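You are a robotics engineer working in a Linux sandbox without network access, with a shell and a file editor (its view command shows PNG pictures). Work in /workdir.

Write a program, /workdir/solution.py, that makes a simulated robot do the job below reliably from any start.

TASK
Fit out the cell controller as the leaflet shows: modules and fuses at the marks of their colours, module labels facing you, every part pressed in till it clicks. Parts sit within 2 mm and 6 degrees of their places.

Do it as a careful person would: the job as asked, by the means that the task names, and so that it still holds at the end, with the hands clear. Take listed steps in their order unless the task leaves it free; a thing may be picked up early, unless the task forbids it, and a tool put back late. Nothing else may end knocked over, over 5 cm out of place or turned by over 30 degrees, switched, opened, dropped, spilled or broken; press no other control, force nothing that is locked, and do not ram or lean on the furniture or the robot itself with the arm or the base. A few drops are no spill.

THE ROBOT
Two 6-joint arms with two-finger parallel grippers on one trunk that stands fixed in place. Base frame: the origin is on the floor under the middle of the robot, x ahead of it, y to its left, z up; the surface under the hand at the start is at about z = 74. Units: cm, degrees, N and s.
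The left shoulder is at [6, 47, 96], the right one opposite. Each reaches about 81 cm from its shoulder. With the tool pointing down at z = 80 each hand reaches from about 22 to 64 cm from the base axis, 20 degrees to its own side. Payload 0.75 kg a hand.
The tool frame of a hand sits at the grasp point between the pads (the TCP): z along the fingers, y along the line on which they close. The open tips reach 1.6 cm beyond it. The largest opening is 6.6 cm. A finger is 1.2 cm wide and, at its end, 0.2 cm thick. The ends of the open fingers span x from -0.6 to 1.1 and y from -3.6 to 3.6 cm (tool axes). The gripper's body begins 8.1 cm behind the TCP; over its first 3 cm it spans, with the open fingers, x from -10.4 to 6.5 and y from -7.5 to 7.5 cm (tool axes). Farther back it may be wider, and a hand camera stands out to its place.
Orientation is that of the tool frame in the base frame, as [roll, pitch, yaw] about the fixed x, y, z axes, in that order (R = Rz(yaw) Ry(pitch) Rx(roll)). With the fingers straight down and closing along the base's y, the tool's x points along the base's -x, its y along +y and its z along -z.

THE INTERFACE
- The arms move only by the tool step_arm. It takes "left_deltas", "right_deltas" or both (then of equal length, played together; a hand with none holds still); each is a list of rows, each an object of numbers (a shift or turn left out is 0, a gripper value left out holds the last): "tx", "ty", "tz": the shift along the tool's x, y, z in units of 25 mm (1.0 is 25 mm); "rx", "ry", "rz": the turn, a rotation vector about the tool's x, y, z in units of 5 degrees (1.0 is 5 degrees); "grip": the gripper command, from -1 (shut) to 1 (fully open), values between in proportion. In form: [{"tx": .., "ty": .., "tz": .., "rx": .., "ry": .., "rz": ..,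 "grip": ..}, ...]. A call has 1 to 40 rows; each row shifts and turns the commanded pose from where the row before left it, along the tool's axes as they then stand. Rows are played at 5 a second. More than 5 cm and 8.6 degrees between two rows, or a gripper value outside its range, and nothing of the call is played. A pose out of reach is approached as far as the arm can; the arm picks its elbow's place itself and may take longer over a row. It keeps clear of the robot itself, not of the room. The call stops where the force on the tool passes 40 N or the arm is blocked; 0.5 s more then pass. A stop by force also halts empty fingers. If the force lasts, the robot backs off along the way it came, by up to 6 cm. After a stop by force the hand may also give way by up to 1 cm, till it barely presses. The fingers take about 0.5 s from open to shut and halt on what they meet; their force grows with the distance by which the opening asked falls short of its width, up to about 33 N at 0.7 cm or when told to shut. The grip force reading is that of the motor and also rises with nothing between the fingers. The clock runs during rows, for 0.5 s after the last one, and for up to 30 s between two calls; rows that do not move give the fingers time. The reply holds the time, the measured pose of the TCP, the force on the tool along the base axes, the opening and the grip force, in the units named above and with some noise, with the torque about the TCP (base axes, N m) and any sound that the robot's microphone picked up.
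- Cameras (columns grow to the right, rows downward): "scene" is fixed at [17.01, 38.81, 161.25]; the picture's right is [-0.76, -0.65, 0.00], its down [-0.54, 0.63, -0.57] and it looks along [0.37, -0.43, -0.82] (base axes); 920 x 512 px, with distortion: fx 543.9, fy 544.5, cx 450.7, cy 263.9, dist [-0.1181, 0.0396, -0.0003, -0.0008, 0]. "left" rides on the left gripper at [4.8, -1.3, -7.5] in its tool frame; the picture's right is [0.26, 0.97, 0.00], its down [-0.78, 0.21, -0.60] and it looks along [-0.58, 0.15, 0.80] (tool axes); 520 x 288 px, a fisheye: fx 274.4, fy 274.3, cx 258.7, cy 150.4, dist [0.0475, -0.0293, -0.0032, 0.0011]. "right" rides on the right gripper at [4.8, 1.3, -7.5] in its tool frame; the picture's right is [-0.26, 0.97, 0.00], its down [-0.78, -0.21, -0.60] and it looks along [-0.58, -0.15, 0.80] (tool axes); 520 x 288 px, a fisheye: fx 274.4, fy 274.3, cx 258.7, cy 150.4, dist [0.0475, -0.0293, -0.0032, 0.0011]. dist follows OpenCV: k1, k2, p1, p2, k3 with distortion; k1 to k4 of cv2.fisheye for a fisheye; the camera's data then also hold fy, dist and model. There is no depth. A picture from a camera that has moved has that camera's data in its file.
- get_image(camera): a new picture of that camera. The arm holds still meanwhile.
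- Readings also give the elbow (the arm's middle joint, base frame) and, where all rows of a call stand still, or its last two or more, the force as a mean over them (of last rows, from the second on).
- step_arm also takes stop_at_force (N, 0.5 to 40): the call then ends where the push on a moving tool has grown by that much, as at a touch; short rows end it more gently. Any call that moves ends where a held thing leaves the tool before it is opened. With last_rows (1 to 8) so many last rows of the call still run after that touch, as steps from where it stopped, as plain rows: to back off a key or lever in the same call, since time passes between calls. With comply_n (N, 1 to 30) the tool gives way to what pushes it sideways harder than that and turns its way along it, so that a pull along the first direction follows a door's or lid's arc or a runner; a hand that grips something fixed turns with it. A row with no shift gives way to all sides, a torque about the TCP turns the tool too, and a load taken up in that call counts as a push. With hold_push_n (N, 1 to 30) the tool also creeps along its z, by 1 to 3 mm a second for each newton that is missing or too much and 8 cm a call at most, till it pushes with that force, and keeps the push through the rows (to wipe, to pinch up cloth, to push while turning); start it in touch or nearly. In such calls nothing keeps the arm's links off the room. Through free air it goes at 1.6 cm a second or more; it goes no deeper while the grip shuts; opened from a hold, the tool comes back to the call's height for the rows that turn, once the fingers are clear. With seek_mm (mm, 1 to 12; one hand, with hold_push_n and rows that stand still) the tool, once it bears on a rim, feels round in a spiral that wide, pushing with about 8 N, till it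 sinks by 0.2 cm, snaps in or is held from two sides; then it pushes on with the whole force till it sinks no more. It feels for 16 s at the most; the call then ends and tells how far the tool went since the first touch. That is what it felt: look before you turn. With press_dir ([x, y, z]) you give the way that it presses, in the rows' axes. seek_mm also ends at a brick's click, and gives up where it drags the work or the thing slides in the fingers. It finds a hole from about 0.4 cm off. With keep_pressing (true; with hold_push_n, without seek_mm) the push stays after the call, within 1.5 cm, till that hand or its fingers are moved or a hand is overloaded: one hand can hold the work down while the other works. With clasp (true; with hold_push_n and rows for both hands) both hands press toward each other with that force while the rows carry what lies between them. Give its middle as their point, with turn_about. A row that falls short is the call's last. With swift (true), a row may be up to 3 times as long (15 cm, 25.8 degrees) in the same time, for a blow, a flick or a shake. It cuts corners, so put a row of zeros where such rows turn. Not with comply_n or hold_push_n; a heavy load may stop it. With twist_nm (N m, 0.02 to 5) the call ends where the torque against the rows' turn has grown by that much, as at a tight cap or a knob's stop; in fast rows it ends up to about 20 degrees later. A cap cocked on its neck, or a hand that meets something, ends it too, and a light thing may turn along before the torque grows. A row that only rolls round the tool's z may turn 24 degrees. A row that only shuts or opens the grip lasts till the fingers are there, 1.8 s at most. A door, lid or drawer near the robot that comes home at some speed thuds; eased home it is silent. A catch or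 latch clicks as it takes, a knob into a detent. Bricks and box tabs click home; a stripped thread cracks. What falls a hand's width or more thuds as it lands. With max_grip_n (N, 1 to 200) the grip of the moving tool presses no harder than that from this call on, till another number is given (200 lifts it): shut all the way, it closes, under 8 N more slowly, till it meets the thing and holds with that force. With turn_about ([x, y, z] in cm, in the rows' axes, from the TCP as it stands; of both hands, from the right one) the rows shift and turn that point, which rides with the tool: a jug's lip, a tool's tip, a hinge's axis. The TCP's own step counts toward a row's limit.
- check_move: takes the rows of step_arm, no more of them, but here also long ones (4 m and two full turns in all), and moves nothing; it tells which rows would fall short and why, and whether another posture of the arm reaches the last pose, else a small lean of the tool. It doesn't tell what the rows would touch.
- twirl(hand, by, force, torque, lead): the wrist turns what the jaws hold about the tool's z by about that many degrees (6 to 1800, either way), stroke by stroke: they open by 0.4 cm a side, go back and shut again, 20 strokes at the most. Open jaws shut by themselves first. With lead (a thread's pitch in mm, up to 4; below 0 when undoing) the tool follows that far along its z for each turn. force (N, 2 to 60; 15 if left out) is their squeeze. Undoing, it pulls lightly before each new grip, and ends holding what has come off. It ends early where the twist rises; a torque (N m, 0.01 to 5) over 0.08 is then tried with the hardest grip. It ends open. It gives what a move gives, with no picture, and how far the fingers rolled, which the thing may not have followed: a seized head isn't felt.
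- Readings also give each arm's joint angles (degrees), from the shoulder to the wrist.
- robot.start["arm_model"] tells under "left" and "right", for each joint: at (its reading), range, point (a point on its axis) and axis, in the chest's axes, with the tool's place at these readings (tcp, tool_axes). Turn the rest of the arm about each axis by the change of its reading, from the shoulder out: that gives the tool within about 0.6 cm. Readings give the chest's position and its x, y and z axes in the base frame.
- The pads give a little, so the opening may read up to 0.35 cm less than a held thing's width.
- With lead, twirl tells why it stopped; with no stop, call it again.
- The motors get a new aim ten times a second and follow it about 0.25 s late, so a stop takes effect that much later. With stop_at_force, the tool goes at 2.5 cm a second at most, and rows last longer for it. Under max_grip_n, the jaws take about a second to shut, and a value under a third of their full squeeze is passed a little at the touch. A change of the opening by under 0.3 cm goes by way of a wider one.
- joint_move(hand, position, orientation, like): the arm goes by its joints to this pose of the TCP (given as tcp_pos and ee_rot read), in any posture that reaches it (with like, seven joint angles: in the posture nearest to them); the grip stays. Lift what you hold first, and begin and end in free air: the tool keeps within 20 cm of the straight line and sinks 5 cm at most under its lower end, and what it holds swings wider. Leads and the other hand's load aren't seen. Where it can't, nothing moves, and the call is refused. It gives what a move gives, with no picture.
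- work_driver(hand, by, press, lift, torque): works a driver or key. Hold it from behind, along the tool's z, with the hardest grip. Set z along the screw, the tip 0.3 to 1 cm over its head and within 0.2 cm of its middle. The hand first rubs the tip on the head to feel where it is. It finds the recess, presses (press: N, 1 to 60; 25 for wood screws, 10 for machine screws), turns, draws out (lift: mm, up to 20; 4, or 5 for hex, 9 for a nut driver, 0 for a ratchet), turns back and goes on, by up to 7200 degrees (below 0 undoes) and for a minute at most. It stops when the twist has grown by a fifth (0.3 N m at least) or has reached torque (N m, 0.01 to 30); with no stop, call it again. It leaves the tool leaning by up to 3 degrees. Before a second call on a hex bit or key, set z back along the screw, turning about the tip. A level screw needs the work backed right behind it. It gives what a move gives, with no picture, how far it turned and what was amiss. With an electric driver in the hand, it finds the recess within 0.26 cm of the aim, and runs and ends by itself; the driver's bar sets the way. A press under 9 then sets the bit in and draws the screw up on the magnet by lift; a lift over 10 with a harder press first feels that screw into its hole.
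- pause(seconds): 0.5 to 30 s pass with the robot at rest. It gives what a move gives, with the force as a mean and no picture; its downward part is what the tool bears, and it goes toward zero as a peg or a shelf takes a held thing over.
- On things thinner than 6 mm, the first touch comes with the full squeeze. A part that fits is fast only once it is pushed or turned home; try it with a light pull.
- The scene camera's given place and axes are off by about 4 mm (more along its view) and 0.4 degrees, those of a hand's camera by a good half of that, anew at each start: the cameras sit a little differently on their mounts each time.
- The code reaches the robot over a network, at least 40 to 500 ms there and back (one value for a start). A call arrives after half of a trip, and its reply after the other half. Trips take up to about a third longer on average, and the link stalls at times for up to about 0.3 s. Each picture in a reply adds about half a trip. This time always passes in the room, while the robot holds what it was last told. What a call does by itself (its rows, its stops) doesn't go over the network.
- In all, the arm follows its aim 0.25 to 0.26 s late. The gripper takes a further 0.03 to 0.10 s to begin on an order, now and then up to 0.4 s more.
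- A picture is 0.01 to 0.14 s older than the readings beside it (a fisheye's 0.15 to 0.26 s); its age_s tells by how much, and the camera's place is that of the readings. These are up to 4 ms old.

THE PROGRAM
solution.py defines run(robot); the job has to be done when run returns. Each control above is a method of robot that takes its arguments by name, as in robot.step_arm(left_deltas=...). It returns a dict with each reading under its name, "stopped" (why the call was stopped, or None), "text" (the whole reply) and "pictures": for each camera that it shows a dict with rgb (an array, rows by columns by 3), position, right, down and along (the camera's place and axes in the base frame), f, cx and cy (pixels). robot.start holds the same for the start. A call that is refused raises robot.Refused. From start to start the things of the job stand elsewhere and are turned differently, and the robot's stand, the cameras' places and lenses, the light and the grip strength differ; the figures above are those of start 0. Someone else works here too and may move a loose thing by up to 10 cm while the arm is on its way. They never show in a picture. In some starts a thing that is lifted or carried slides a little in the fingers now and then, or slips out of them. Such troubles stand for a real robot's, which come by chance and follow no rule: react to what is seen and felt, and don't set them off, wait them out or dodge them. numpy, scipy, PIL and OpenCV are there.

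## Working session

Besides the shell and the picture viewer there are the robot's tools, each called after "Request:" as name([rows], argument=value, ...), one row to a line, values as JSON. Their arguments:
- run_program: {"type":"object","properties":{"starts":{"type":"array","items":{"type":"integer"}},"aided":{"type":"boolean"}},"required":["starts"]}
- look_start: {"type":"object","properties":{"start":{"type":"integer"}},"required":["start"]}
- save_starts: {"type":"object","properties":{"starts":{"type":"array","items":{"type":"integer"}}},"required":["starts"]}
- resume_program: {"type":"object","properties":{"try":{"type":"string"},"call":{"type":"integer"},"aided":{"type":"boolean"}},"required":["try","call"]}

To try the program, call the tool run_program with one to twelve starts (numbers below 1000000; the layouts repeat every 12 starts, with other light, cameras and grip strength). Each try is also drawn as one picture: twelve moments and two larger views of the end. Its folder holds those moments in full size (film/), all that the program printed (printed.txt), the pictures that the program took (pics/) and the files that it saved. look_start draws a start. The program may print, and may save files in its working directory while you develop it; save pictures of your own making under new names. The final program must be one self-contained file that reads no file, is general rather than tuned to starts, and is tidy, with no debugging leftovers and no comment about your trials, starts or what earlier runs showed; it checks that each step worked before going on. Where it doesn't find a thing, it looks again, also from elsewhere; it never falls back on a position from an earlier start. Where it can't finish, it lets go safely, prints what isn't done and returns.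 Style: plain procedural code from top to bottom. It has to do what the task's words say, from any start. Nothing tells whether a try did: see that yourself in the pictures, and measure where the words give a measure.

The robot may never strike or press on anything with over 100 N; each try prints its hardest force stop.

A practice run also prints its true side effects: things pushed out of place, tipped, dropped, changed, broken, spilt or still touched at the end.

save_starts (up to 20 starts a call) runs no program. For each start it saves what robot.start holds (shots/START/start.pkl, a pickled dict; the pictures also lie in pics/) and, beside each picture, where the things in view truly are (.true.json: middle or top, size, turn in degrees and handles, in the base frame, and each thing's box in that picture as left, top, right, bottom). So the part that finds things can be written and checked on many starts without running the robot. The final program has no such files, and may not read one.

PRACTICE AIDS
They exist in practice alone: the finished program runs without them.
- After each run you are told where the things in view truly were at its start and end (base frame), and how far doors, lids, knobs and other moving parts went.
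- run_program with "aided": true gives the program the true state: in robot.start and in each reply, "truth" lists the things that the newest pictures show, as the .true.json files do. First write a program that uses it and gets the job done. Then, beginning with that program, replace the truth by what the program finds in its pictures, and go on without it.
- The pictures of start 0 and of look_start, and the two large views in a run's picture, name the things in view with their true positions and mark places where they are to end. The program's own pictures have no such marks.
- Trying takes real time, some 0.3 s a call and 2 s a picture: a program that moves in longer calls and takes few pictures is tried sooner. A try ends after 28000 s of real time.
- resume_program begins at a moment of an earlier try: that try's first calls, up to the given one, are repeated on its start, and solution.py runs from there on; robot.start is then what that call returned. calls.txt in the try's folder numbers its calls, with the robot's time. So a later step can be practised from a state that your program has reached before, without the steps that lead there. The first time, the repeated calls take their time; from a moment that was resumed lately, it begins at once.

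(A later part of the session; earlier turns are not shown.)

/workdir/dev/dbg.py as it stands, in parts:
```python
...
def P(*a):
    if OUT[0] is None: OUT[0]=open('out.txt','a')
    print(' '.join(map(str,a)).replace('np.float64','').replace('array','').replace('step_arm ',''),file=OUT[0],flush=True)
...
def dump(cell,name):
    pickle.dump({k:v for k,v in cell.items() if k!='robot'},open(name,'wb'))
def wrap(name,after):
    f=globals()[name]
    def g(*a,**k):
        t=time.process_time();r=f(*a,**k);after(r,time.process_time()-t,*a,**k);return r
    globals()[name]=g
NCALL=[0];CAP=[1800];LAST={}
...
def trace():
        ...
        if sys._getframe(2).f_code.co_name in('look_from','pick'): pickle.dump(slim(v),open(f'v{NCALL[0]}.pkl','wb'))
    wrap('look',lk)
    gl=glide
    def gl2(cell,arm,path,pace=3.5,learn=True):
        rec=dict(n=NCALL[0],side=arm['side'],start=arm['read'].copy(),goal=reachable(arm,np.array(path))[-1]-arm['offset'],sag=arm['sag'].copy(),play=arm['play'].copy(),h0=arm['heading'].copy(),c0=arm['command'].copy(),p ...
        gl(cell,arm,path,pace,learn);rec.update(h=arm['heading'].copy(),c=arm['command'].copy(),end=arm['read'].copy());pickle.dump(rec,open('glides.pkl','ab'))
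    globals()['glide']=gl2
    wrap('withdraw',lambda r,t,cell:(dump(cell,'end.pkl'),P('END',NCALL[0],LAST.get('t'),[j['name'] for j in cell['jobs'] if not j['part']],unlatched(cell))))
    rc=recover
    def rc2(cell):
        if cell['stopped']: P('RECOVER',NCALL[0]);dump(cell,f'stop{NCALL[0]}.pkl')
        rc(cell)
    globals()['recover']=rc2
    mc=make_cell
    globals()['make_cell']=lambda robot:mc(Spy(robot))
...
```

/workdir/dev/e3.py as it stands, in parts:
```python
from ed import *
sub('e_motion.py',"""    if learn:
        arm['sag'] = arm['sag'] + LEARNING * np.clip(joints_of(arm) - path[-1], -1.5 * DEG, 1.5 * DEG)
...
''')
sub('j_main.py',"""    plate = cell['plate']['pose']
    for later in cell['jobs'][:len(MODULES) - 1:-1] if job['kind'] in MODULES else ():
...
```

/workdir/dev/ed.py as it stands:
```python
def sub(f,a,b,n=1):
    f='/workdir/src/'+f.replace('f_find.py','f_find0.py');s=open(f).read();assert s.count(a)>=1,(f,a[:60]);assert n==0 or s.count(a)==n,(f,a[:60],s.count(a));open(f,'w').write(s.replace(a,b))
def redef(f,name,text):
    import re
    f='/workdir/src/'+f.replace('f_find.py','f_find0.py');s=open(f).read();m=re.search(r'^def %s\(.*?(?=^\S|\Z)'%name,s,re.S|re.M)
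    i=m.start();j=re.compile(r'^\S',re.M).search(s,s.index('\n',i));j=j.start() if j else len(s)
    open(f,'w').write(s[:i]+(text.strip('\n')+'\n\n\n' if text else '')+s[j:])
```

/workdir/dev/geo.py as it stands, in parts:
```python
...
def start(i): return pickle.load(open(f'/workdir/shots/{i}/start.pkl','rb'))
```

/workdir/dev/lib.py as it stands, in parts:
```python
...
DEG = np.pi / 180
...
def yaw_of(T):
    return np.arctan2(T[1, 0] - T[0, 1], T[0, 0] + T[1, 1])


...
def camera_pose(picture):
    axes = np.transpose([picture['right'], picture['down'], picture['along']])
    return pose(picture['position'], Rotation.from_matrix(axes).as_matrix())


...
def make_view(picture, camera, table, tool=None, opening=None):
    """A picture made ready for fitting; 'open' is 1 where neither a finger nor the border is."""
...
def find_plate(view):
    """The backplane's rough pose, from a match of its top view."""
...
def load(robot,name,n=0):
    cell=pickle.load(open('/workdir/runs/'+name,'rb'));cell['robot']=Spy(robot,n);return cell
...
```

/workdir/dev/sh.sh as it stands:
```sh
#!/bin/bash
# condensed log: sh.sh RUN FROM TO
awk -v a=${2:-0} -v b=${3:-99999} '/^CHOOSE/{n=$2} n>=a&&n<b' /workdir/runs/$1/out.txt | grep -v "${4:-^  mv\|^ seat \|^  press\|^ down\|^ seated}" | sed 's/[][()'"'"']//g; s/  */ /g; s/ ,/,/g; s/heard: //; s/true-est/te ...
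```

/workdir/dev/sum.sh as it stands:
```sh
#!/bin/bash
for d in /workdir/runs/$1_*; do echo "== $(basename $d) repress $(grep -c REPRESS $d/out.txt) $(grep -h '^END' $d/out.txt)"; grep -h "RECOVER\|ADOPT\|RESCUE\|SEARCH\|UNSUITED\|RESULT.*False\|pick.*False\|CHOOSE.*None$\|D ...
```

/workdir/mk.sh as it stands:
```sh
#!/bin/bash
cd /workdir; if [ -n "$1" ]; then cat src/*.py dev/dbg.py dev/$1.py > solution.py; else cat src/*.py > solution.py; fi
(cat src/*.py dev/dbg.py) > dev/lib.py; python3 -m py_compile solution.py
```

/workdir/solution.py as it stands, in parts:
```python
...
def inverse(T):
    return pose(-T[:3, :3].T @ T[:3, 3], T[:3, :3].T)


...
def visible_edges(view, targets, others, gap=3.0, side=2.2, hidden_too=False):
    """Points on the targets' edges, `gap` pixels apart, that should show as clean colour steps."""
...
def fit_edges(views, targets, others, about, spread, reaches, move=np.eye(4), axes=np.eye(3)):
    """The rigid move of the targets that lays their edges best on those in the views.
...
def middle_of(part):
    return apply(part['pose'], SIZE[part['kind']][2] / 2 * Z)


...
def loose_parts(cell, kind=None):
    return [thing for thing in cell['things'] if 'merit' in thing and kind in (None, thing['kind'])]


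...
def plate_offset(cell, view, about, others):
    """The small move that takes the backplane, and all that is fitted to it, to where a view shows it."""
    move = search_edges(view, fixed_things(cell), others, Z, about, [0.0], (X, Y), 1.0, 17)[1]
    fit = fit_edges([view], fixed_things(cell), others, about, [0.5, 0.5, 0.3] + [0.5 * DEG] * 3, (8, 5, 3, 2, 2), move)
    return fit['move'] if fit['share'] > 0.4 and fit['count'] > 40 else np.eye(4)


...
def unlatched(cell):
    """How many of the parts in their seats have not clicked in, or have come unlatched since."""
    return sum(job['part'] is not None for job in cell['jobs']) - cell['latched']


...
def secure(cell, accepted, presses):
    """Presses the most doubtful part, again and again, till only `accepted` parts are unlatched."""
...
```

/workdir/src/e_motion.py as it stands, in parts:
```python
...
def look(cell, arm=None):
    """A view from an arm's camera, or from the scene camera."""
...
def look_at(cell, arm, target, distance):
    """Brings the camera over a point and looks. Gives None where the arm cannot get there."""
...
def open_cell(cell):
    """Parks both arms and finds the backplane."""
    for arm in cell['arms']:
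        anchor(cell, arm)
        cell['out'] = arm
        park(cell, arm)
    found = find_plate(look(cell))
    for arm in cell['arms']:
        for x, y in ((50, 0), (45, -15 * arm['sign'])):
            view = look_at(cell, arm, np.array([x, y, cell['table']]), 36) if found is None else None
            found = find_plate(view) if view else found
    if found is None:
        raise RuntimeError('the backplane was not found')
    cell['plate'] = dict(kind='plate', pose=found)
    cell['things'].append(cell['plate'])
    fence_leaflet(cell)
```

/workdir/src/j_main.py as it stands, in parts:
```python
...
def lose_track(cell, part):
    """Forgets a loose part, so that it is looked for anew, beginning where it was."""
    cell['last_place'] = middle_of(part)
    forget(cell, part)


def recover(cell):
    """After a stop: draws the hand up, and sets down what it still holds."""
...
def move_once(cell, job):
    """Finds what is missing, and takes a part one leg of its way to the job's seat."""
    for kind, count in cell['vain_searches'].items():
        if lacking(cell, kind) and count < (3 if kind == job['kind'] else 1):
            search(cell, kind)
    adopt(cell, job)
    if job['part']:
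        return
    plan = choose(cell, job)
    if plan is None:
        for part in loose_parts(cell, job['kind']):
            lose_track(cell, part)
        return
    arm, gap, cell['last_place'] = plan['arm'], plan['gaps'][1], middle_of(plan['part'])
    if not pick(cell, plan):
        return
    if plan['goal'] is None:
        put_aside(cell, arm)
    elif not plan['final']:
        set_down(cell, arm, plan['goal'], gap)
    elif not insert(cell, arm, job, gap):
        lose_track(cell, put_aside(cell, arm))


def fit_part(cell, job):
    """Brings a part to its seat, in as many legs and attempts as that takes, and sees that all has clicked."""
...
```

Request:
run_program(starts=[73,74,75,76,77,78])

```text
start 73: the program ran to its end; ended at 1361 s after 673 calls; force stops 0; side effects: none; picture: runs/029_start73/film.png
truly, at the start (base frame, cm): power module middle [37.5, 5.6, 77.0], turned -103.0 degrees; terminal plug middle [44.5, -19.7, 75.3], turned -77.0 degrees; network module middle [43.7, 18.5, 77.0], turned -118.0 degrees; input module middle [50.8, 26.0, 77.0], turned -108.0 degrees; terminal plug middle [59.2, -21.6, 75.3], turned -103.0 degrees; drive module middle [48.7, 10.3, 77.0], turned -74.0 degrees; terminal plug middle [42.2, -33.4, 75.3], turned -84.0 degrees; safety module middle [59.5, 20.4, 77.0], turned -84.0 degrees; terminal plug middle [53.2, -43.3, 75.3], turned -81.0 degrees; fibre transceiver middle [67.5, 20.2, 77.0], turned -74.0 degrees; fibre transceiver middle [68.6, 16.3, 77.0], turned -74.0 degrees; relay middle [44.7, -14.5, 76.0], turned -58.0 degrees; relay middle [58.9, -28.7, 76.0], turned -95.0 degrees; relay middle [43.8, -29.2, 76.0], turned -101.0 degrees; plug-in fuse middle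 [64.9, -25.9, 75.3], turned -93.0 degrees; plug-in fuse middle [59.6, -34.1, 75.3], turned -105.0 degrees
truly, at the end (base frame, cm): power module middle [58.9, 3.2, 78.4], turned -89.0 degrees; terminal plug middle [59.3, 3.2, 81.9], turned -89.0 degrees; network module middle [58.9, -1.4, 78.4], turned -89.0 degrees; input module middle [58.9, -6.0, 78.4], turned -90.0 degrees; drive module middle [58.9, -10.6, 78.4], turned -90.0 degrees; terminal plug middle [59.3, -6.0, 81.9], turned -90.0 degrees; safety module middle [58.9, -15.2, 78.4], turned -90.0 degrees; terminal plug middle [59.3, -15.2, 81.9], turned -90.0 degrees; fibre transceiver middle [58.0, -1.4, 80.9], turned -89.0 degrees; fibre transceiver middle [60.6, -1.4, 80.9], turned -90.0 degrees; relay middle [51.1, -1.4, 77.6], turned -90.0 degrees; relay middle [51.1, 3.2, 77.6], turned -90.0 degrees; plug-in fuse middle [51.1, -11.2, 76.9], turned -90.0 degrees; plug-in fuse middle [51.1, -15.4, 76.8], turned -90.0 degrees; nest block middle [49.0, 38.5, 74.6], turned -92.0 degrees; nest block middle [56.0, 38.5, 74.6], turned -84.0 degrees

start 74: the program ran to its end; ended at 1257 s after 585 calls; force stops 0; side effects: none; picture: runs/029_start74/film.png
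truly, at the start (base frame, cm): power module middle [44.3, 2.0, 77.0], turned -78.0 degrees; terminal plug middle [55.8, -24.3, 75.3], turned -87.0 degrees; network module middle [50.1, 19.7, 77.0], turned -85.0 degrees; input module middle [52.4, 25.6, 77.0], turned -103.0 degrees; terminal plug middle [40.4, -29.9, 75.3], turned -92.0 degrees; drive module middle [49.6, 10.0, 77.0], turned -113.0 degrees; terminal plug middle [54.8, -39.3, 75.3], turned -75.0 degrees; safety module middle [60.8, 12.5, 77.0], turned -83.0 degrees; terminal plug middle [40.7, -37.0, 75.3], turned -61.0 degrees; fibre transceiver middle [69.7, 21.1, 77.0], turned -86.0 degrees; fibre transceiver middle [70.0, 17.1, 77.0], turned -86.0 degrees; relay middle [45.3, -10.5, 76.0], turned -112.0 degrees; relay middle [44.9, -19.6, 76.0], turned -110.0 degrees; relay middle [61.0, -39.6, 76.0], turned -69.0 degrees; plug-in fuse middle [49.5, -27.8, 75.3], turned -105.0 degrees; plug-in fuse middle [63.4, -23.0, 75.3], turned -99.0 degrees
truly, at the end (base frame, cm): power module middle [58.9, 3.2, 78.4], turned -90.0 degrees; terminal plug middle [59.3, -10.6, 81.9], turned -90.0 degrees; network module middle [58.9, -1.4, 78.4], turned -89.0 degrees; input module middle [58.9, -6.0, 78.4], turned -90.0 degrees; terminal plug middle [59.3, -15.2, 81.9], turned -90.0 degrees; drive module middle [58.9, -10.6, 78.4], turned -90.0 degrees; terminal plug middle [59.3, 3.2, 81.9], turned -90.0 degrees; safety module middle [58.9, -15.2, 78.4], turned -90.0 degrees; terminal plug middle [59.3, -6.0, 81.9], turned -90.0 degrees; fibre transceiver middle [60.6, -1.4, 80.9], turned -89.0 degrees; fibre transceiver middle [58.0, -1.4, 80.9], turned -89.0 degrees; relay middle [51.1, 3.2, 77.6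], turned -90.0 degrees; relay middle [51.1, -1.4, 77.6], turned -90.0 degrees; relay middle [51.1, -6.0, 77.6], turned -90.0 degrees; plug-in fuse middle [51.1, -11.2, 76.8], turned -90.0 degrees; nest block middle [49.0, 47.0, 74.6], turned -96.0 degrees

start 75: the program ran to its end; ended at 1435 s after 635 calls; force stops 0; side effects: none; picture: runs/029_start75/film.png
truly, at the start (base frame, cm): power module middle [43.0, 8.5, 77.0], turned -122.0 degrees; terminal plug middle [40.5, -22.1, 75.3], turned -52.0 degrees; network module middle [43.0, 18.5, 77.0], turned -107.0 degrees; input module middle [60.5, 28.1, 77.0], turned -88.0 degrees; terminal plug middle [40.0, -15.5, 75.3], turned -126.0 degrees; drive module middle [53.4, 10.4, 77.0], turned -126.0 degrees; terminal plug middle [39.2, -31.5, 75.3], turned -76.0 degrees; safety module middle [64.5, 10.9, 77.0], turned -81.0 degrees; terminal plug middle [52.4, -38.2, 75.3], turned -72.0 degrees; fibre transceiver middle [72.2, 22.0, 77.0], turned -98.0 degrees; fibre transceiver middle [71.6, 18.0, 77.0], turned -98.0 degrees; relay middle [65.5, -12.7, 76.0], turned -84.0 degrees; relay middle [54.4, -27.4, 76.0], turned -76.0 degrees; relay middle [56.6, -33.0, 76.0], turned -83.0 degrees; plug-in fuse middle [59.7, -22.1, 75.3], turned -71.0 degrees; plug-in fuse middle [52.4, -21.7, 75.3], turned -91.0 degrees
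truly, at the end (base frame, cm): power module middle [58.9, 3.2, 78.4], turned -90.0 degrees; terminal plug middle [59.3, -15.2, 81.9], turned -90.0 degrees; network module middle [58.9, -1.4, 78.4], turned -90.0 degrees; input module middle [58.9, -6.0, 78.4], turned -90.0 degrees; terminal plug middle [59.3, 3.2, 81.9], turned -91.0 degrees; drive module middle [58.9, -10.6, 78.4], turned -91.0 degrees; terminal plug middle [59.3, -6.0, 81.9], turned -90.0 degrees; safety module middle [58.9, -15.2, 78.4], turned -90.0 degrees; terminal plug middle [59.3, -10.6, 81.9], turned -90.0 degrees; fibre transceiver middle [60.6, -1.4, 80.9], turned -90.0 degrees; fibre transceiver middle [58.0, -1.4, 80.9], turned -90.0 degrees; relay middle [51.1, 3.2, 77.6], turned -90.0 degrees; relay middle [51.2, -6.0, 77.6], turned -90.0 degrees; relay middle [51.1, -1.4, 77.6], turned -91.0 degrees; plug-in fuse middle [51.1, -15.4, 76.8], turned -91.0 degrees; nest block middle [49.0, 38.5, 74.6], turned -92.0 degrees
network module: the left arm was stopped: stopped in row 10 (left hand): the held thing left the tool; the commanded pose is now the measured one

start 76: the program ran to its end; ended at 1374 s after 651 calls; force stops 0; side effects: none; picture: runs/029_start76/film.png
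truly, at the start (base frame, cm): power module middle [42.1, 14.3, 77.0], turned -82.0 degrees; terminal plug middle [42.6, -21.2, 75.3], turned -81.0 degrees; network module middle [49.1, 23.7, 77.0], turned -74.0 degrees; input module middle [38.9, 24.3, 77.0], turned -60.0 degrees; terminal plug middle [46.9, -26.8, 75.3], turned -73.0 degrees; drive module middle [50.7, 14.0, 77.0], turned -79.0 degrees; terminal plug middle [45.3, -32.5, 75.3], turned -110.0 degrees; safety module middle [63.1, 14.4, 77.0], turned -90.0 degrees; terminal plug middle [44.4, -40.2, 75.3], turned -117.0 degrees; fibre transceiver middle [65.9, 23.6, 77.0], turned -90.0 degrees; fibre transceiver middle [65.9, 19.6, 77.0], turned -90.0 degrees; relay middle [54.6, -22.2, 76.0], turned -57.0 degrees; relay middle [57.3, -28.9, 76.0], turned -87.0 degrees; relay middle [54.5, -37.3, 76.0], turned -114.0 degrees; plug-in fuse middle [63.5, -21.7, 75.3], turned -117.0 degrees; plug-in fuse middle [52.0, -28.7, 75.3], turned -113.0 degrees
truly, at the end (base frame, cm): power module middle [58.9, 3.2, 78.4], turned -90.0 degrees; terminal plug middle [59.3, -10.6, 81.9], turned -90.0 degrees; network module middle [58.9, -1.4, 78.4], turned -89.0 degrees; input module middle [58.9, -6.0, 78.4], turned -90.0 degrees; terminal plug middle [59.3, -15.2, 81.9], turned -90.0 degrees; drive module middle [58.9, -10.6, 78.4], turned -90.0 degrees; terminal plug middle [59.3, -6.0, 81.9], turned -90.0 degrees; safety module middle [58.9, -15.2, 78.4], turned -90.0 degrees; terminal plug middle [59.3, 3.2, 81.9], turned -90.0 degrees; fibre transceiver middle [60.6, -1.4, 80.9], turned -89.0 degrees; fibre transceiver middle [58.0, -1.4, 80.9], turned -88.0 degrees; relay middle [51.1, -6.0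, 77.6], turned -90.0 degrees; relay middle [51.1, -1.4, 77.6], turned -89.0 degrees; relay middle [51.1, 3.1, 77.6], turned -90.0 degrees; plug-in fuse middle [51.1, -11.2, 76.8], turned -90.0 degrees; plug-in fuse middle [51.1, -15.4, 76.8], turned -90.0 degrees

start 77: the program ran to its end; ended at 1319 s after 642 calls; force stops 0; side effects: none; picture: runs/029_start77/film.png
truly, at the start (base frame, cm): power module middle [48.3, 12.5, 77.0], turned -106.0 degrees; terminal plug middle [49.3, -24.0, 75.3], turned -96.0 degrees; network module middle [39.6, 10.4, 77.0], turned -87.0 degrees; input module middle [48.7, 28.6, 77.0], turned -72.0 degrees; terminal plug middle [35.3, -26.2, 75.3], turned -110.0 degrees; drive module middle [55.9, 11.5, 77.0], turned -91.0 degrees; terminal plug middle [51.3, -29.6, 75.3], turned -58.0 degrees; safety module middle [58.3, 24.1, 77.0], turned -64.0 degrees; terminal plug middle [59.9, -37.0, 75.3], turned -67.0 degrees; fibre transceiver middle [66.6, 18.4, 77.0], turned -64.0 degrees; fibre transceiver middle [68.3, 14.8, 77.0], turned -64.0 degrees; relay middle [54.8, -22.8, 76.0], turned -122.0 degrees; relay middle [43.9, -18.3, 76.0], turned -99.0 degrees; relay middle [54.5, -38.5, 76.0], turned -103.0 degrees; plug-in fuse middle [57.3, -29.4, 75.3], turned -82.0 degrees; plug-in fuse middle [64.4, -29.1, 75.3], turned -79.0 degrees
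truly, at the end (base frame, cm): power module middle [58.9, 3.2, 78.4], turned -90.0 degrees; terminal plug middle [59.3, -6.0, 81.9], turned -90.0 degrees; network module middle [58.9, -1.4, 78.4], turned -90.0 degrees; input module middle [58.9, -6.0, 78.4], turned -90.0 degrees; terminal plug middle [59.3, -10.6, 81.9], turned -90.0 degrees; drive module middle [58.9, -10.6, 78.4], turned -90.0 degrees; terminal plug middle [59.3, -15.2, 81.9], turned -90.0 degrees; safety module middle [58.9, -15.2, 78.4], turned -90.0 degrees; terminal plug middle [59.3, 3.2, 81.9], turned -90.0 degrees; fibre transceiver middle [60.6, -1.4, 80.9], turned -90.0 degrees; fibre transceiver middle [58.0, -1.4, 80.9], turned -90.0 degrees; relay middle [51.1, -1.4, 77.6], turned -90.0 degrees; relay middle [51.1, 3.2, 77.6], turned -89.0 degrees; relay middle [51.1, -6.0, 77.6], turned -90.0 degrees; plug-in fuse middle [51.1, -11.2, 76.9], turned -90.0 degrees; plug-in fuse middle [51.1, -15.4, 76.9], turned -89.0 degrees

start 78: the program ran to its end; ended at 1508 s after 733 calls; force stops 0; side effects: none; picture: runs/029_start78/film.png
truly, at the start (base frame, cm): power module middle [36.6, 6.2, 77.0], turned -80.0 degrees; terminal plug middle [41.3, -14.4, 75.3], turned -85.0 degrees; network module middle [53.8, 22.0, 77.0], turned -112.0 degrees; input module middle [41.2, 18.7, 77.0], turned -54.0 degrees; terminal plug middle [42.6, -27.5, 75.3], turned -97.0 degrees; drive module middle [47.3, 11.7, 77.0], turned -106.0 degrees; terminal plug middle [58.3, -29.0, 75.3], turned -78.0 degrees; safety module middle [58.3, 11.6, 77.0], turned -82.0 degrees; terminal plug middle [57.3, -38.3, 75.3], turned -104.0 degrees; fibre transceiver middle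 [68.3, 22.9, 77.0], turned -75.0 degrees; fibre transceiver middle [69.4, 19.0, 77.0], turned -75.0 degrees; relay middle [66.4, -17.8, 76.0], turned -73.0 degrees; relay middle [55.3, -21.3, 76.0], turned -66.0 degrees; relay middle [63.1, -38.9, 76.0], turned -72.0 degrees; plug-in fuse middle [61.0, -23.3, 75.3], turned -112.0 degrees; plug-in fuse middle [65.1, -33.5, 75.3], turned -99.0 degrees
truly, at the end (base frame, cm): power module middle [58.9, 3.2, 78.4], turned -90.0 degrees; terminal plug middle [59.3, -6.0, 81.9], turned -90.0 degrees; network module middle [58.9, -1.4, 78.4], turned -90.0 degrees; input module middle [58.9, -6.0, 78.4], turned -90.0 degrees; terminal plug middle [59.3, 3.2, 81.9], turned -90.0 degrees; drive module middle [58.9, -10.6, 78.4], turned -90.0 degrees; terminal plug middle [59.3, -15.2, 81.9], turned -90.0 degrees; safety module middle [58.9, -15.2, 78.4], turned -90.0 degrees; terminal plug middle [59.3, -10.6, 81.9], turned -90.0 degrees; fibre transceiver middle [60.6, -1.4, 80.9], turned -90.0 degrees; fibre transceiver middle [58.0, -1.4, 80.9], turned -90.0 degrees; relay middle [51.1, 3.2, 77.6], turned -90.0 degrees; relay middle [51.1, -5.9, 77.6], turned -90.0 degrees; relay middle [51.1, -1.4, 77.6], turned -90.0 degrees; nest block middle [49.0, 38.5, 74.6], turned -92.0 degrees; nest block middle [56.0, 38.5, 74.6], turned -84.0 degrees
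```

```bash
cd /workdir; W=70 dev/sum.sh 029; ls runs/029_start78/film; python3 -c "
import cv2
im=cv2.imread('/workdir/runs/029_start78/film.png');print(im.shape)"
```

```text
== 029_start73 repress 9 END 673 1361.1 [] 0
 pick 284 False 4.39 False| UNSUITED|RESULT plug of the power module False snap 0|SEARCH 404 plug 16 False 42.19, -33.15, 74.19, -0., -0., 1., 0.84, 59.| pick 609 False 3.39 False|SEARCH 622 red 15 False 64.94, -25.68, 74.19, 0., 0., 1., 0.98|
== 029_start74 repress 8 END 585 1256.5 [] 0
 pick 540 False 4.4 False|
== 029_start75 repress 8 END 635 1435.1 [] 0
RECOVER 130|SEARCH 145 network 23 False 44.72, 11.12, 75.52, 0., 1., -0., 0.91|
== 029_start76 repress 8 END 651 1374.2 [] 0

== 029_start77 repress 12 END 642 1318.5 [] 0

== 029_start78 repress 24 END 733 1507.7 [] 0

00_0s.png
01_54s.png
02_95s.png
03_168s.png
04_242s.png
05_373s.png
06_521s.png
07_757s.png
08_887s.png
09_1093s.png
10_1280s.png
11_1508s.png
(1000, 1280, 3)
```

View /workdir/runs/029_start78/film.png

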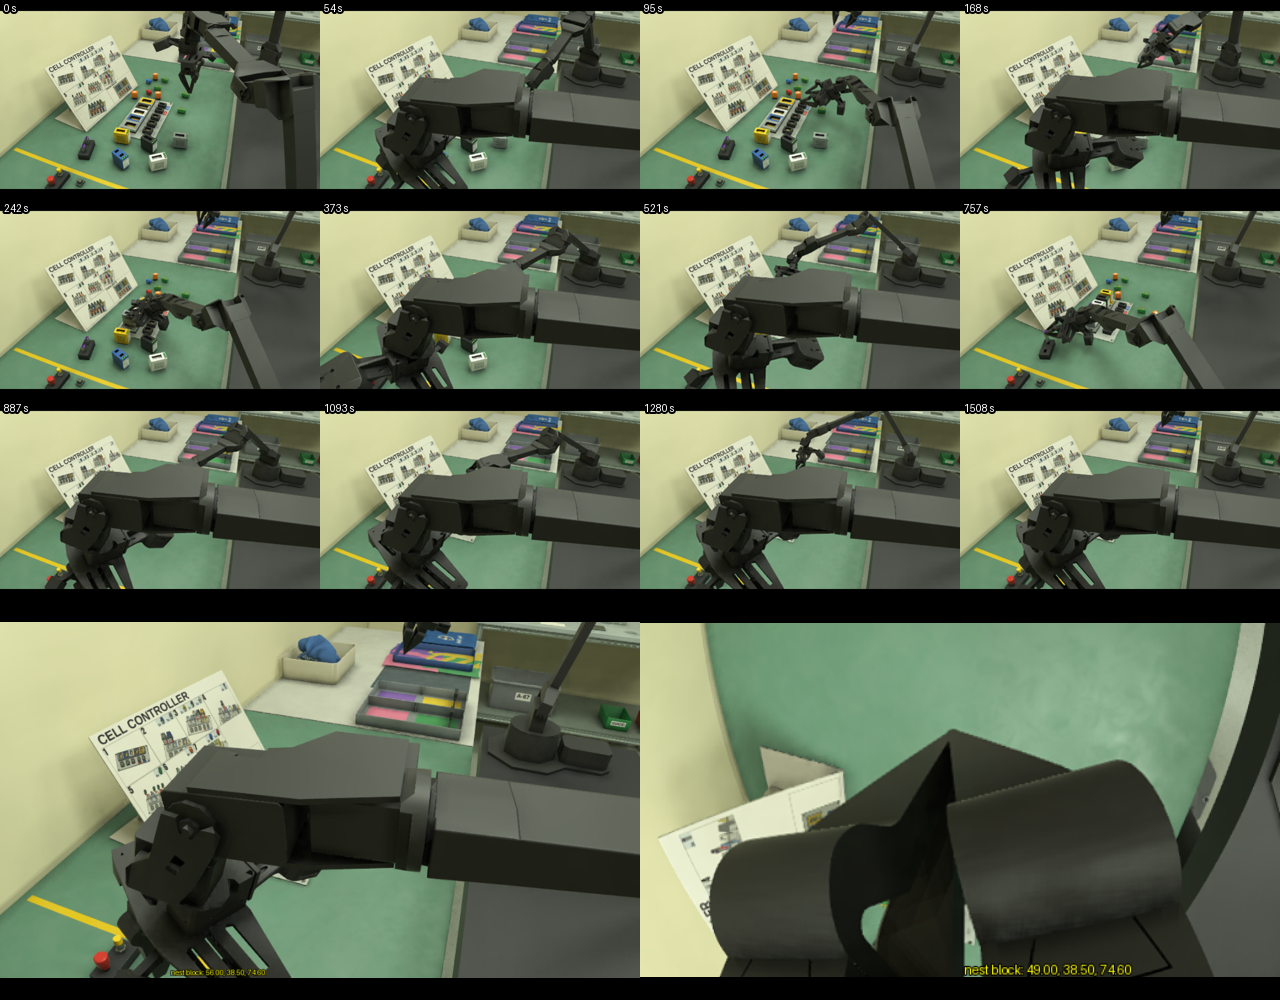

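```bash
cd /workdir; ls runs/029_start78/pics | grep scene; ls runs/029_start78/pics | sort -n | tail -4; rm -f v/a.png; python3 - <<'E'
import cv2,glob,numpy as np
fs=sorted(glob.glob('/workdir/runs/029_start78/pics/*scene.png'))
ims=[cv2.imread(f) for f in fs[:2]]
cv2.imwrite('/workdir/v/a.png',np.hstack(ims))
E
W=150 dev/sh.sh 029_start73 270 410; W=150 dev/sh.sh 029_start73 600 630;  W=150 dev/sh.sh 029_start74 530 550
```

```text
000_scene.json
000_scene.png
006_scene.json
006_scene.png
780_right.json
780_right.png
787_right.json
787_right.png
CHOOSE 282 563.0 19:27 rear transceiver 0.3 fibre, right, True, 60, 1.4, 1., 1., 0., 0., 4.3, 36.57, -12.16, 74.19, 60.52, -1.22, 80.46, 4.5
 spot 284 True 36.43 -12.16 74.12 -29.3 0.1
 pick 284 False 4.39 False
CHOOSE 284 567.2 19:27 rear transceiver 0.3 fibre, right, True, 55, 1.4, 1., 1., 0., 0., 4.3, 36.43, -12.16, 74.12, 60.52, -1.22, 80.46, 4.7
 spot 286 True 36.51 -12.13 74.08 -28.7 0.1
 pick 290 True 1.39 -0.07 0. 4.18
 hold 292 0.9 0.92 1.11 -0.23 0.91 -0.4 0.09 
 hold 295 0.91 -0.17 0.06 0.1 0.29 0.14 0. 
 # 298 pop
RESULT rear transceiver True pop 2
 # 309 snap
REPRESS 310 rear transceiver snap 1
 # 317 snap
REPRESS 318 network module snap 0
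CHOOSE 318 628.8 19:28 front transceiver 0.0 fibre, left, True, 60, 1.4, 1., 1., 0., 0., 4.3, 67.11, 20.66, 74.69, 57.91, -1.23, 80.46, 5.9
 spot 321 True 67.12 19.74 74.78 16.3 0.1
 pick 325 True 1.4 -0.09 -0. 4.2 
 hold 327 0.94 2.58 0.82 -1.11 2.04 -1.05 0.43 
 hold 330 0.92 0.28 -0.22 -0.57 0.01 0.25 0.04 
 # 335 pop
RESULT front transceiver True pop 2
 # 346 snap
REPRESS 347 front transceiver snap 1
 # 355 snap
REPRESS 356 network module snap 0
CHOOSE 356 701.6 19:29 plug of the power module 0.7 plug, right, False, 0, 1.74, 1., 1., 0., 0., 1.95, 44.49, -19.61, 74.19, 38.3, -2.9, 74.19, 7.6
 spot 359 True 44.48 -19.54 74.21 12.5 0.1
 pick 364 True 1.68 0.02 -0. 1.85
 hold 366 0.85 -0.17 0.01 1.01 0.51 1.16 -0.02 
CHOOSE 371 732.1 19:29 plug of the power module 0.5 plug, left, True, 45, 1.74, 1., 1., 0., 0., 1.95, 38.42, -2.93, 74.19, 59.2, 3.37, 80.81, 1.6
 spot 374 True 38.3 -3.2 74.26 0.3 0.0
 pick 381 True 1.66 0.06 -0. 1.56
 hold 383 0.97 0.44 -0.36 1.21 0.31 1.08 -0.12 
 UNSUITED
RESULT plug of the power module False snap 0
 hold 385 0.97 -0.01 -0.01 0.1 -0.05 -0.05 -0.04 
ASIDE 390
 examine 404 True 7 guess 36.49 -12.2 75.57 12.5 0.8 36.54, -12.15, 75.43, 0., -0., 1., 13.9, 0.79, np.False_, 
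SEARCH 404 plug 16 False 42.19, -33.15, 74.19, -0., -0., 1., 0.84, 59.02, -21.54, 74.18, 0., -0., 1., 0.86, 53.19, -43.06, 74.19, -0., -0., 1., 0.88, 
CHOOSE 404 817.0 19:30 plug of the power module 0.8 plug, left, True, 45, 1.74, 1., 1., 0., 0., 1.95, 36.54, -12.15, 74.19, 59.2, 3.37, 80.81, 1.6
 spot 407 True 36.59 -12.42 74.31 -30.3 0.1
 pick 411 True 1.71 -0.08 0. 1.84
 hold 413 0.98 -2.11 -0.81 -0.27 -0.3 1.75 -0.88 
 hold 416 0.97 -0.02 -0.08 0.03 -0.16 0.06 -0. 
 # 419 pop
 # 424 snap
RESULT plug of the power module True pop, snap 1
 # 434 snap
REPRESS 435 power module snap 0
CHOOSE 603 1215.0 19:34 red fuse 0.0 red, right, True, 15, 1.43, 1., 1., 0., 0., 1.95, 64.69, -25.86, 74.22, 51.03, -11.06, 75.79, 0.2
 spot 605 True 64.82 -25.75 74.22 -3.0 0.0
 pick 609 False 3.39 False
 examine 622 True 7 guess 64.89 -25.73 75.56 22.1 1.0 64.94, -25.68, 75.5, 0., 0., 1., 24.1, 0.98, np.False_, 
SEARCH 622 red 15 False 64.94, -25.68, 74.19, 0., 0., 1., 0.98
CHOOSE 622 1254.4 19:35 red fuse 0.0 red, right, True, 15, 1.43, 1., 1., 0., 0., 1.95, 64.94, -25.68, 74.19, 51.03, -11.06, 75.79, 0.2
 spot 625 True 64.87 -25.69 74.19 -2.7 0.0
 pick 631 True 1.41 -0.02 0. 1.99
 hold 633 1.0 1.17 0.44 1.31 -0.23 -0.57 0.16 
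 hold 636 0.95 -0.47 -0.45 0.96 -0.01 2.3 0.52 
 # 646 snap
RESULT red fuse True snap 0
CHOOSE 538 1163.2 19:33 red fuse 0.0 red, right, True, 10, 1.43, 1., 1., 0., 0., 1.95, 49.5, -27.28, 74.3, 50.83, -10.71, 75.84, 0.1
 spot 540 False 49.5 -27.28 74.3 -14.5 0.1
 pick 540 False 4.4 False
CHOOSE 540 1166.2 19:34 red fuse 0.0 red, right, True, 10, 1.43, 1., 1., 0., 0., 1.95, 43.09, -23.13, 74.3, 50.83, -10.71, 75.84, 0.1
 spot 542 True 43. -23.13 74.29 -15.5 0.0
 pick 546 True 1.41 0.09 -0. 1.88
 hold 548 1.0 0.79 -0.85 0.91 0.03 -0.17 0.24 
 hold 551 1.0 0.17 -0.09 0.4 0.02 -0.19 0.09 
 # 559 snap
RESULT red fuse True snap 0
```

View /workdir/v/a.png

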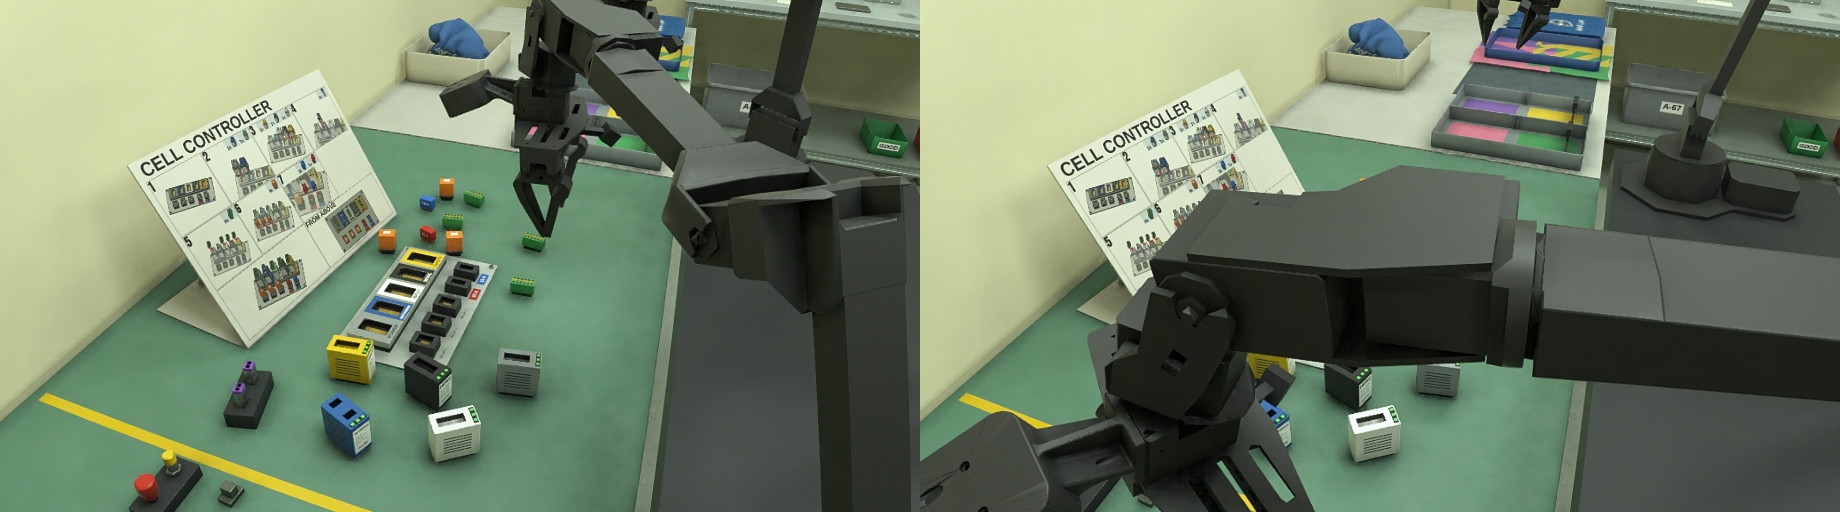

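```bash
cd /workdir; export OMP_NUM_THREADS=1 OPENBLAS_NUM_THREADS=1; cat > dev/p1.py <<'E'
from lib import *
import glob,json
from multiprocessing import Pool
def one(d):
    out=[]
    for f in sorted(glob.glob(d+'/pics/*scene.png'))[:2]:
        j=json.load(open(f[:-3]+'json'));p=dict(j,rgb=cv2.imread(f)[:,:,::-1].copy())
        r=find_plate(make_view(p,camera_pose(p),74.0));out.append(None if r is None else (*r[:2,3].round(1).tolist(),round(yaw_of(r)/DEG,1)))
    return d[-11:],np.round(j['position']).tolist(),out
if __name__=='__main__':
    R=Pool(2).map(one,sorted(glob.glob('/workdir/runs/02[3-9]_start*')))
    print(len(R),'start none',sum(r[2][0] is None for r in R),'parked none',sum(r[2][-1] is None for r in R))
    for r in R:
        if any(x is None or abs(x[0]-55.4)>1.5 or abs(x[1]+6)>1.5 or abs(x[2])>2 for x in r[2]): print(r)
E
cd dev; time python3 p1.py
```

```text
63 start none 8 parked none 26
('023_start13', [21.0, 97.0, 156.0], [(56.0, -5.4, np.float64(0.4)), None])
('023_start16', [32.0, -74.0, 145.0], [(55.1, -5.8, np.float64(0.1)), None])
('023_start19', [17.0, -107.0, 158.0], [(53.9, -6.2, np.float64(0.5)), None])
('023_start20', [-6.0, -111.0, 205.0], [(55.6, -4.5, np.float64(0.2)), None])
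('023_start21', [19.0, 64.0, 138.0], [(55.8, -6.1, np.float64(0.3)), None])
('023_start22', [26.0, -79.0, 139.0], [(55.4, -6.0, np.float64(0.0)), None])
('023_start23', [-70.0, -113.0, 234.0], [None, None])
('024_start24', [-4.0, -129.0, 184.0], [(55.5, -5.2, np.float64(0.2)), None])
('024_start29', [-36.0, -88.0, 206.0], [None, (54.9, -4.6, np.float64(0.4))])
('024_start30', [37.0, 69.0, 136.0], [(56.2, -6.9, np.float64(-0.0)), None])
('025_start37', [16.0, -65.0, 156.0], [(55.3, -5.5, np.float64(0.1)), None])
('025_start41', [29.0, 99.0, 158.0], [(55.3, -6.8, np.float64(-0.2)), None])
('025_start42', [-3.0, 49.0, 191.0], [None, (56.4, -5.9, np.float64(-0.2))])
('025_start45', [23.0, 61.0, 142.0], [(56.1, -6.7, np.float64(0.4)), None])
('025_start46', [13.0, -104.0, 161.0], [(55.1, -5.6, np.float64(-0.2)), None])
('026_start49', [-79.0, -126.0, 223.0], [None, None])
('026_start51', [14.0, 93.0, 157.0], [(55.1, -5.6, np.float64(-0.1)), None])
('026_start55', [11.0, -100.0, 220.0], [None, (55.2, -5.3, np.float64(0.2))])
('026_start57', [8.0, -75.0, 191.0], [None, (56.3, -5.6, np.float64(-0.3))])
('026_start58', [30.0, -80.0, 138.0], [(54.6, -6.1, np.float64(0.2)), None])
('027_start60', [-10.0, -103.0, 208.0], [None, (55.7, -5.4, np.float64(0.2))])
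('027_start61', [18.0, -76.0, 145.0], [(54.4, -7.2, np.float64(-0.0)), None])
('027_start62', [30.0, -72.0, 146.0], [(55.1, -6.6, np.float64(-0.1)), None])
('027_start64', [16.0, -139.0, 181.0], [(55.8, -5.4, np.float64(0.0)), None])
('027_start70', [29.0, 67.0, 139.0], [(55.4, -6.2, np.float64(-0.1)), None])
('028_start72', [-4.0, -63.0, 187.0], [None])
('029_start73', [28.0, 69.0, 135.0], [(55.8, -5.4, np.float64(0.1)), None])
('029_start74', [22.0, -78.0, 135.0], [(55.3, -6.0, np.float64(-0.1)), None])
('029_start75', [30.0, 69.0, 134.0], [(56.6, -7.0, np.float64(0.1)), None])
('029_start76', [13.0, -133.0, 187.0], [(54.5, -4.8, np.float64(0.3)), None])
('029_start78', [25.0, 65.0, 138.0], [(55.1, -6.1, np.float64(-0.2)), None])
real	0m52.101s
user	1m37.363s
sys	0m1.483s
```

```bash
cd /workdir; cat > dev/e4.py <<'E'
from ed import *
sub('e_motion.py',"""    found = find_plate(look(cell))
""","""    found, first = find_plate(look(cell)), cell['robot'].start['pictures']['scene']
    if found is None:
        found = find_plate(make_view(first, camera_pose(first), cell['table']))
""")
sub('e_motion.py','''"""Parks both arms and finds the backplane."""''','''"""Parks both arms and finds the backplane: with the scene camera or, where an arm hides it, with the hands'."""''')
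sub('j_main.py',"""    if plan is None:
        for part""","""    if plan is None:
        cell['vain_searches'][job['kind']] += 0.5 * bool(loose_parts(cell, job['kind']))
        for part""")
redef('j_main.py','work','''
def inspect(cell):
    """Looks over the fitted parts. While clicks are wanting, one that does not show in its seat counts as lost."""
    middle = cell['plate']['pose'][:3, 3] + 4 * Z
    view = look_at(cell, cell['out'] or cell['arms'][0], middle, 27)
    if view:
        view['camera'] = inverse(plate_offset(cell, view, middle, loose_parts(cell))) @ view['camera']
    for job in cell['jobs'][::-1] if view else ():
        if job['part'] and unlatched(cell) > 0 and not shows_seated(cell, view, job['part']):
            lose_track(cell, job['part'])
            job['part'] = None


def shows_seated(cell, view, part):
    others = [thing for thing in cell['things'] if thing is not part]
    fit = fit_edges([view], [part], others, middle_of(part), [0.05] * 3 + [0.5 * DEG] * 3, (3, 2))
    return fit['share'] > 0.35 or len(visible_edges(view, [part], others)['points']) < 12


def work(cell):
    """Fits the parts in the leaflet's order, presses all home, and comes back to those that did not go in."""
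    for _ in range(3):
        for job in cell['jobs']:
            hosts = [other['part'] for other in cell['jobs'] if other['kind'] == job['host']]
            if job['part'] is None and all(hosts):
                fit_part(cell, job)
        try:
            recover(cell)
            secure(cell, 0, 15)
            inspect(cell)
            if all(job['part'] for job in cell['jobs']) and unlatched(cell) <= 0:
                return
        except (RuntimeError, cell['robot'].Refused) as error:
            print('while checking:', error)
            cell['stopped'] = True
''')
E
cd dev; python3 e4.py; cd ..; python3 - <<'E'
s=open('/workdir/dev/dbg.py').read()
s=s.replace("    rc=recover\n","    wrap('inspect',lambda r,t,cell:(dump(cell,f'insp{NCALL[0]}.pkl'),P('INSPECT',NCALL[0])))\n    rc=recover\n")
open('/workdir/dev/dbg.py','w').write(s)
E
./mk.sh; awk 'length>120{print FILENAME": "FNR}' solution.py; ./mk.sh tr
```

```text
(no output)
```

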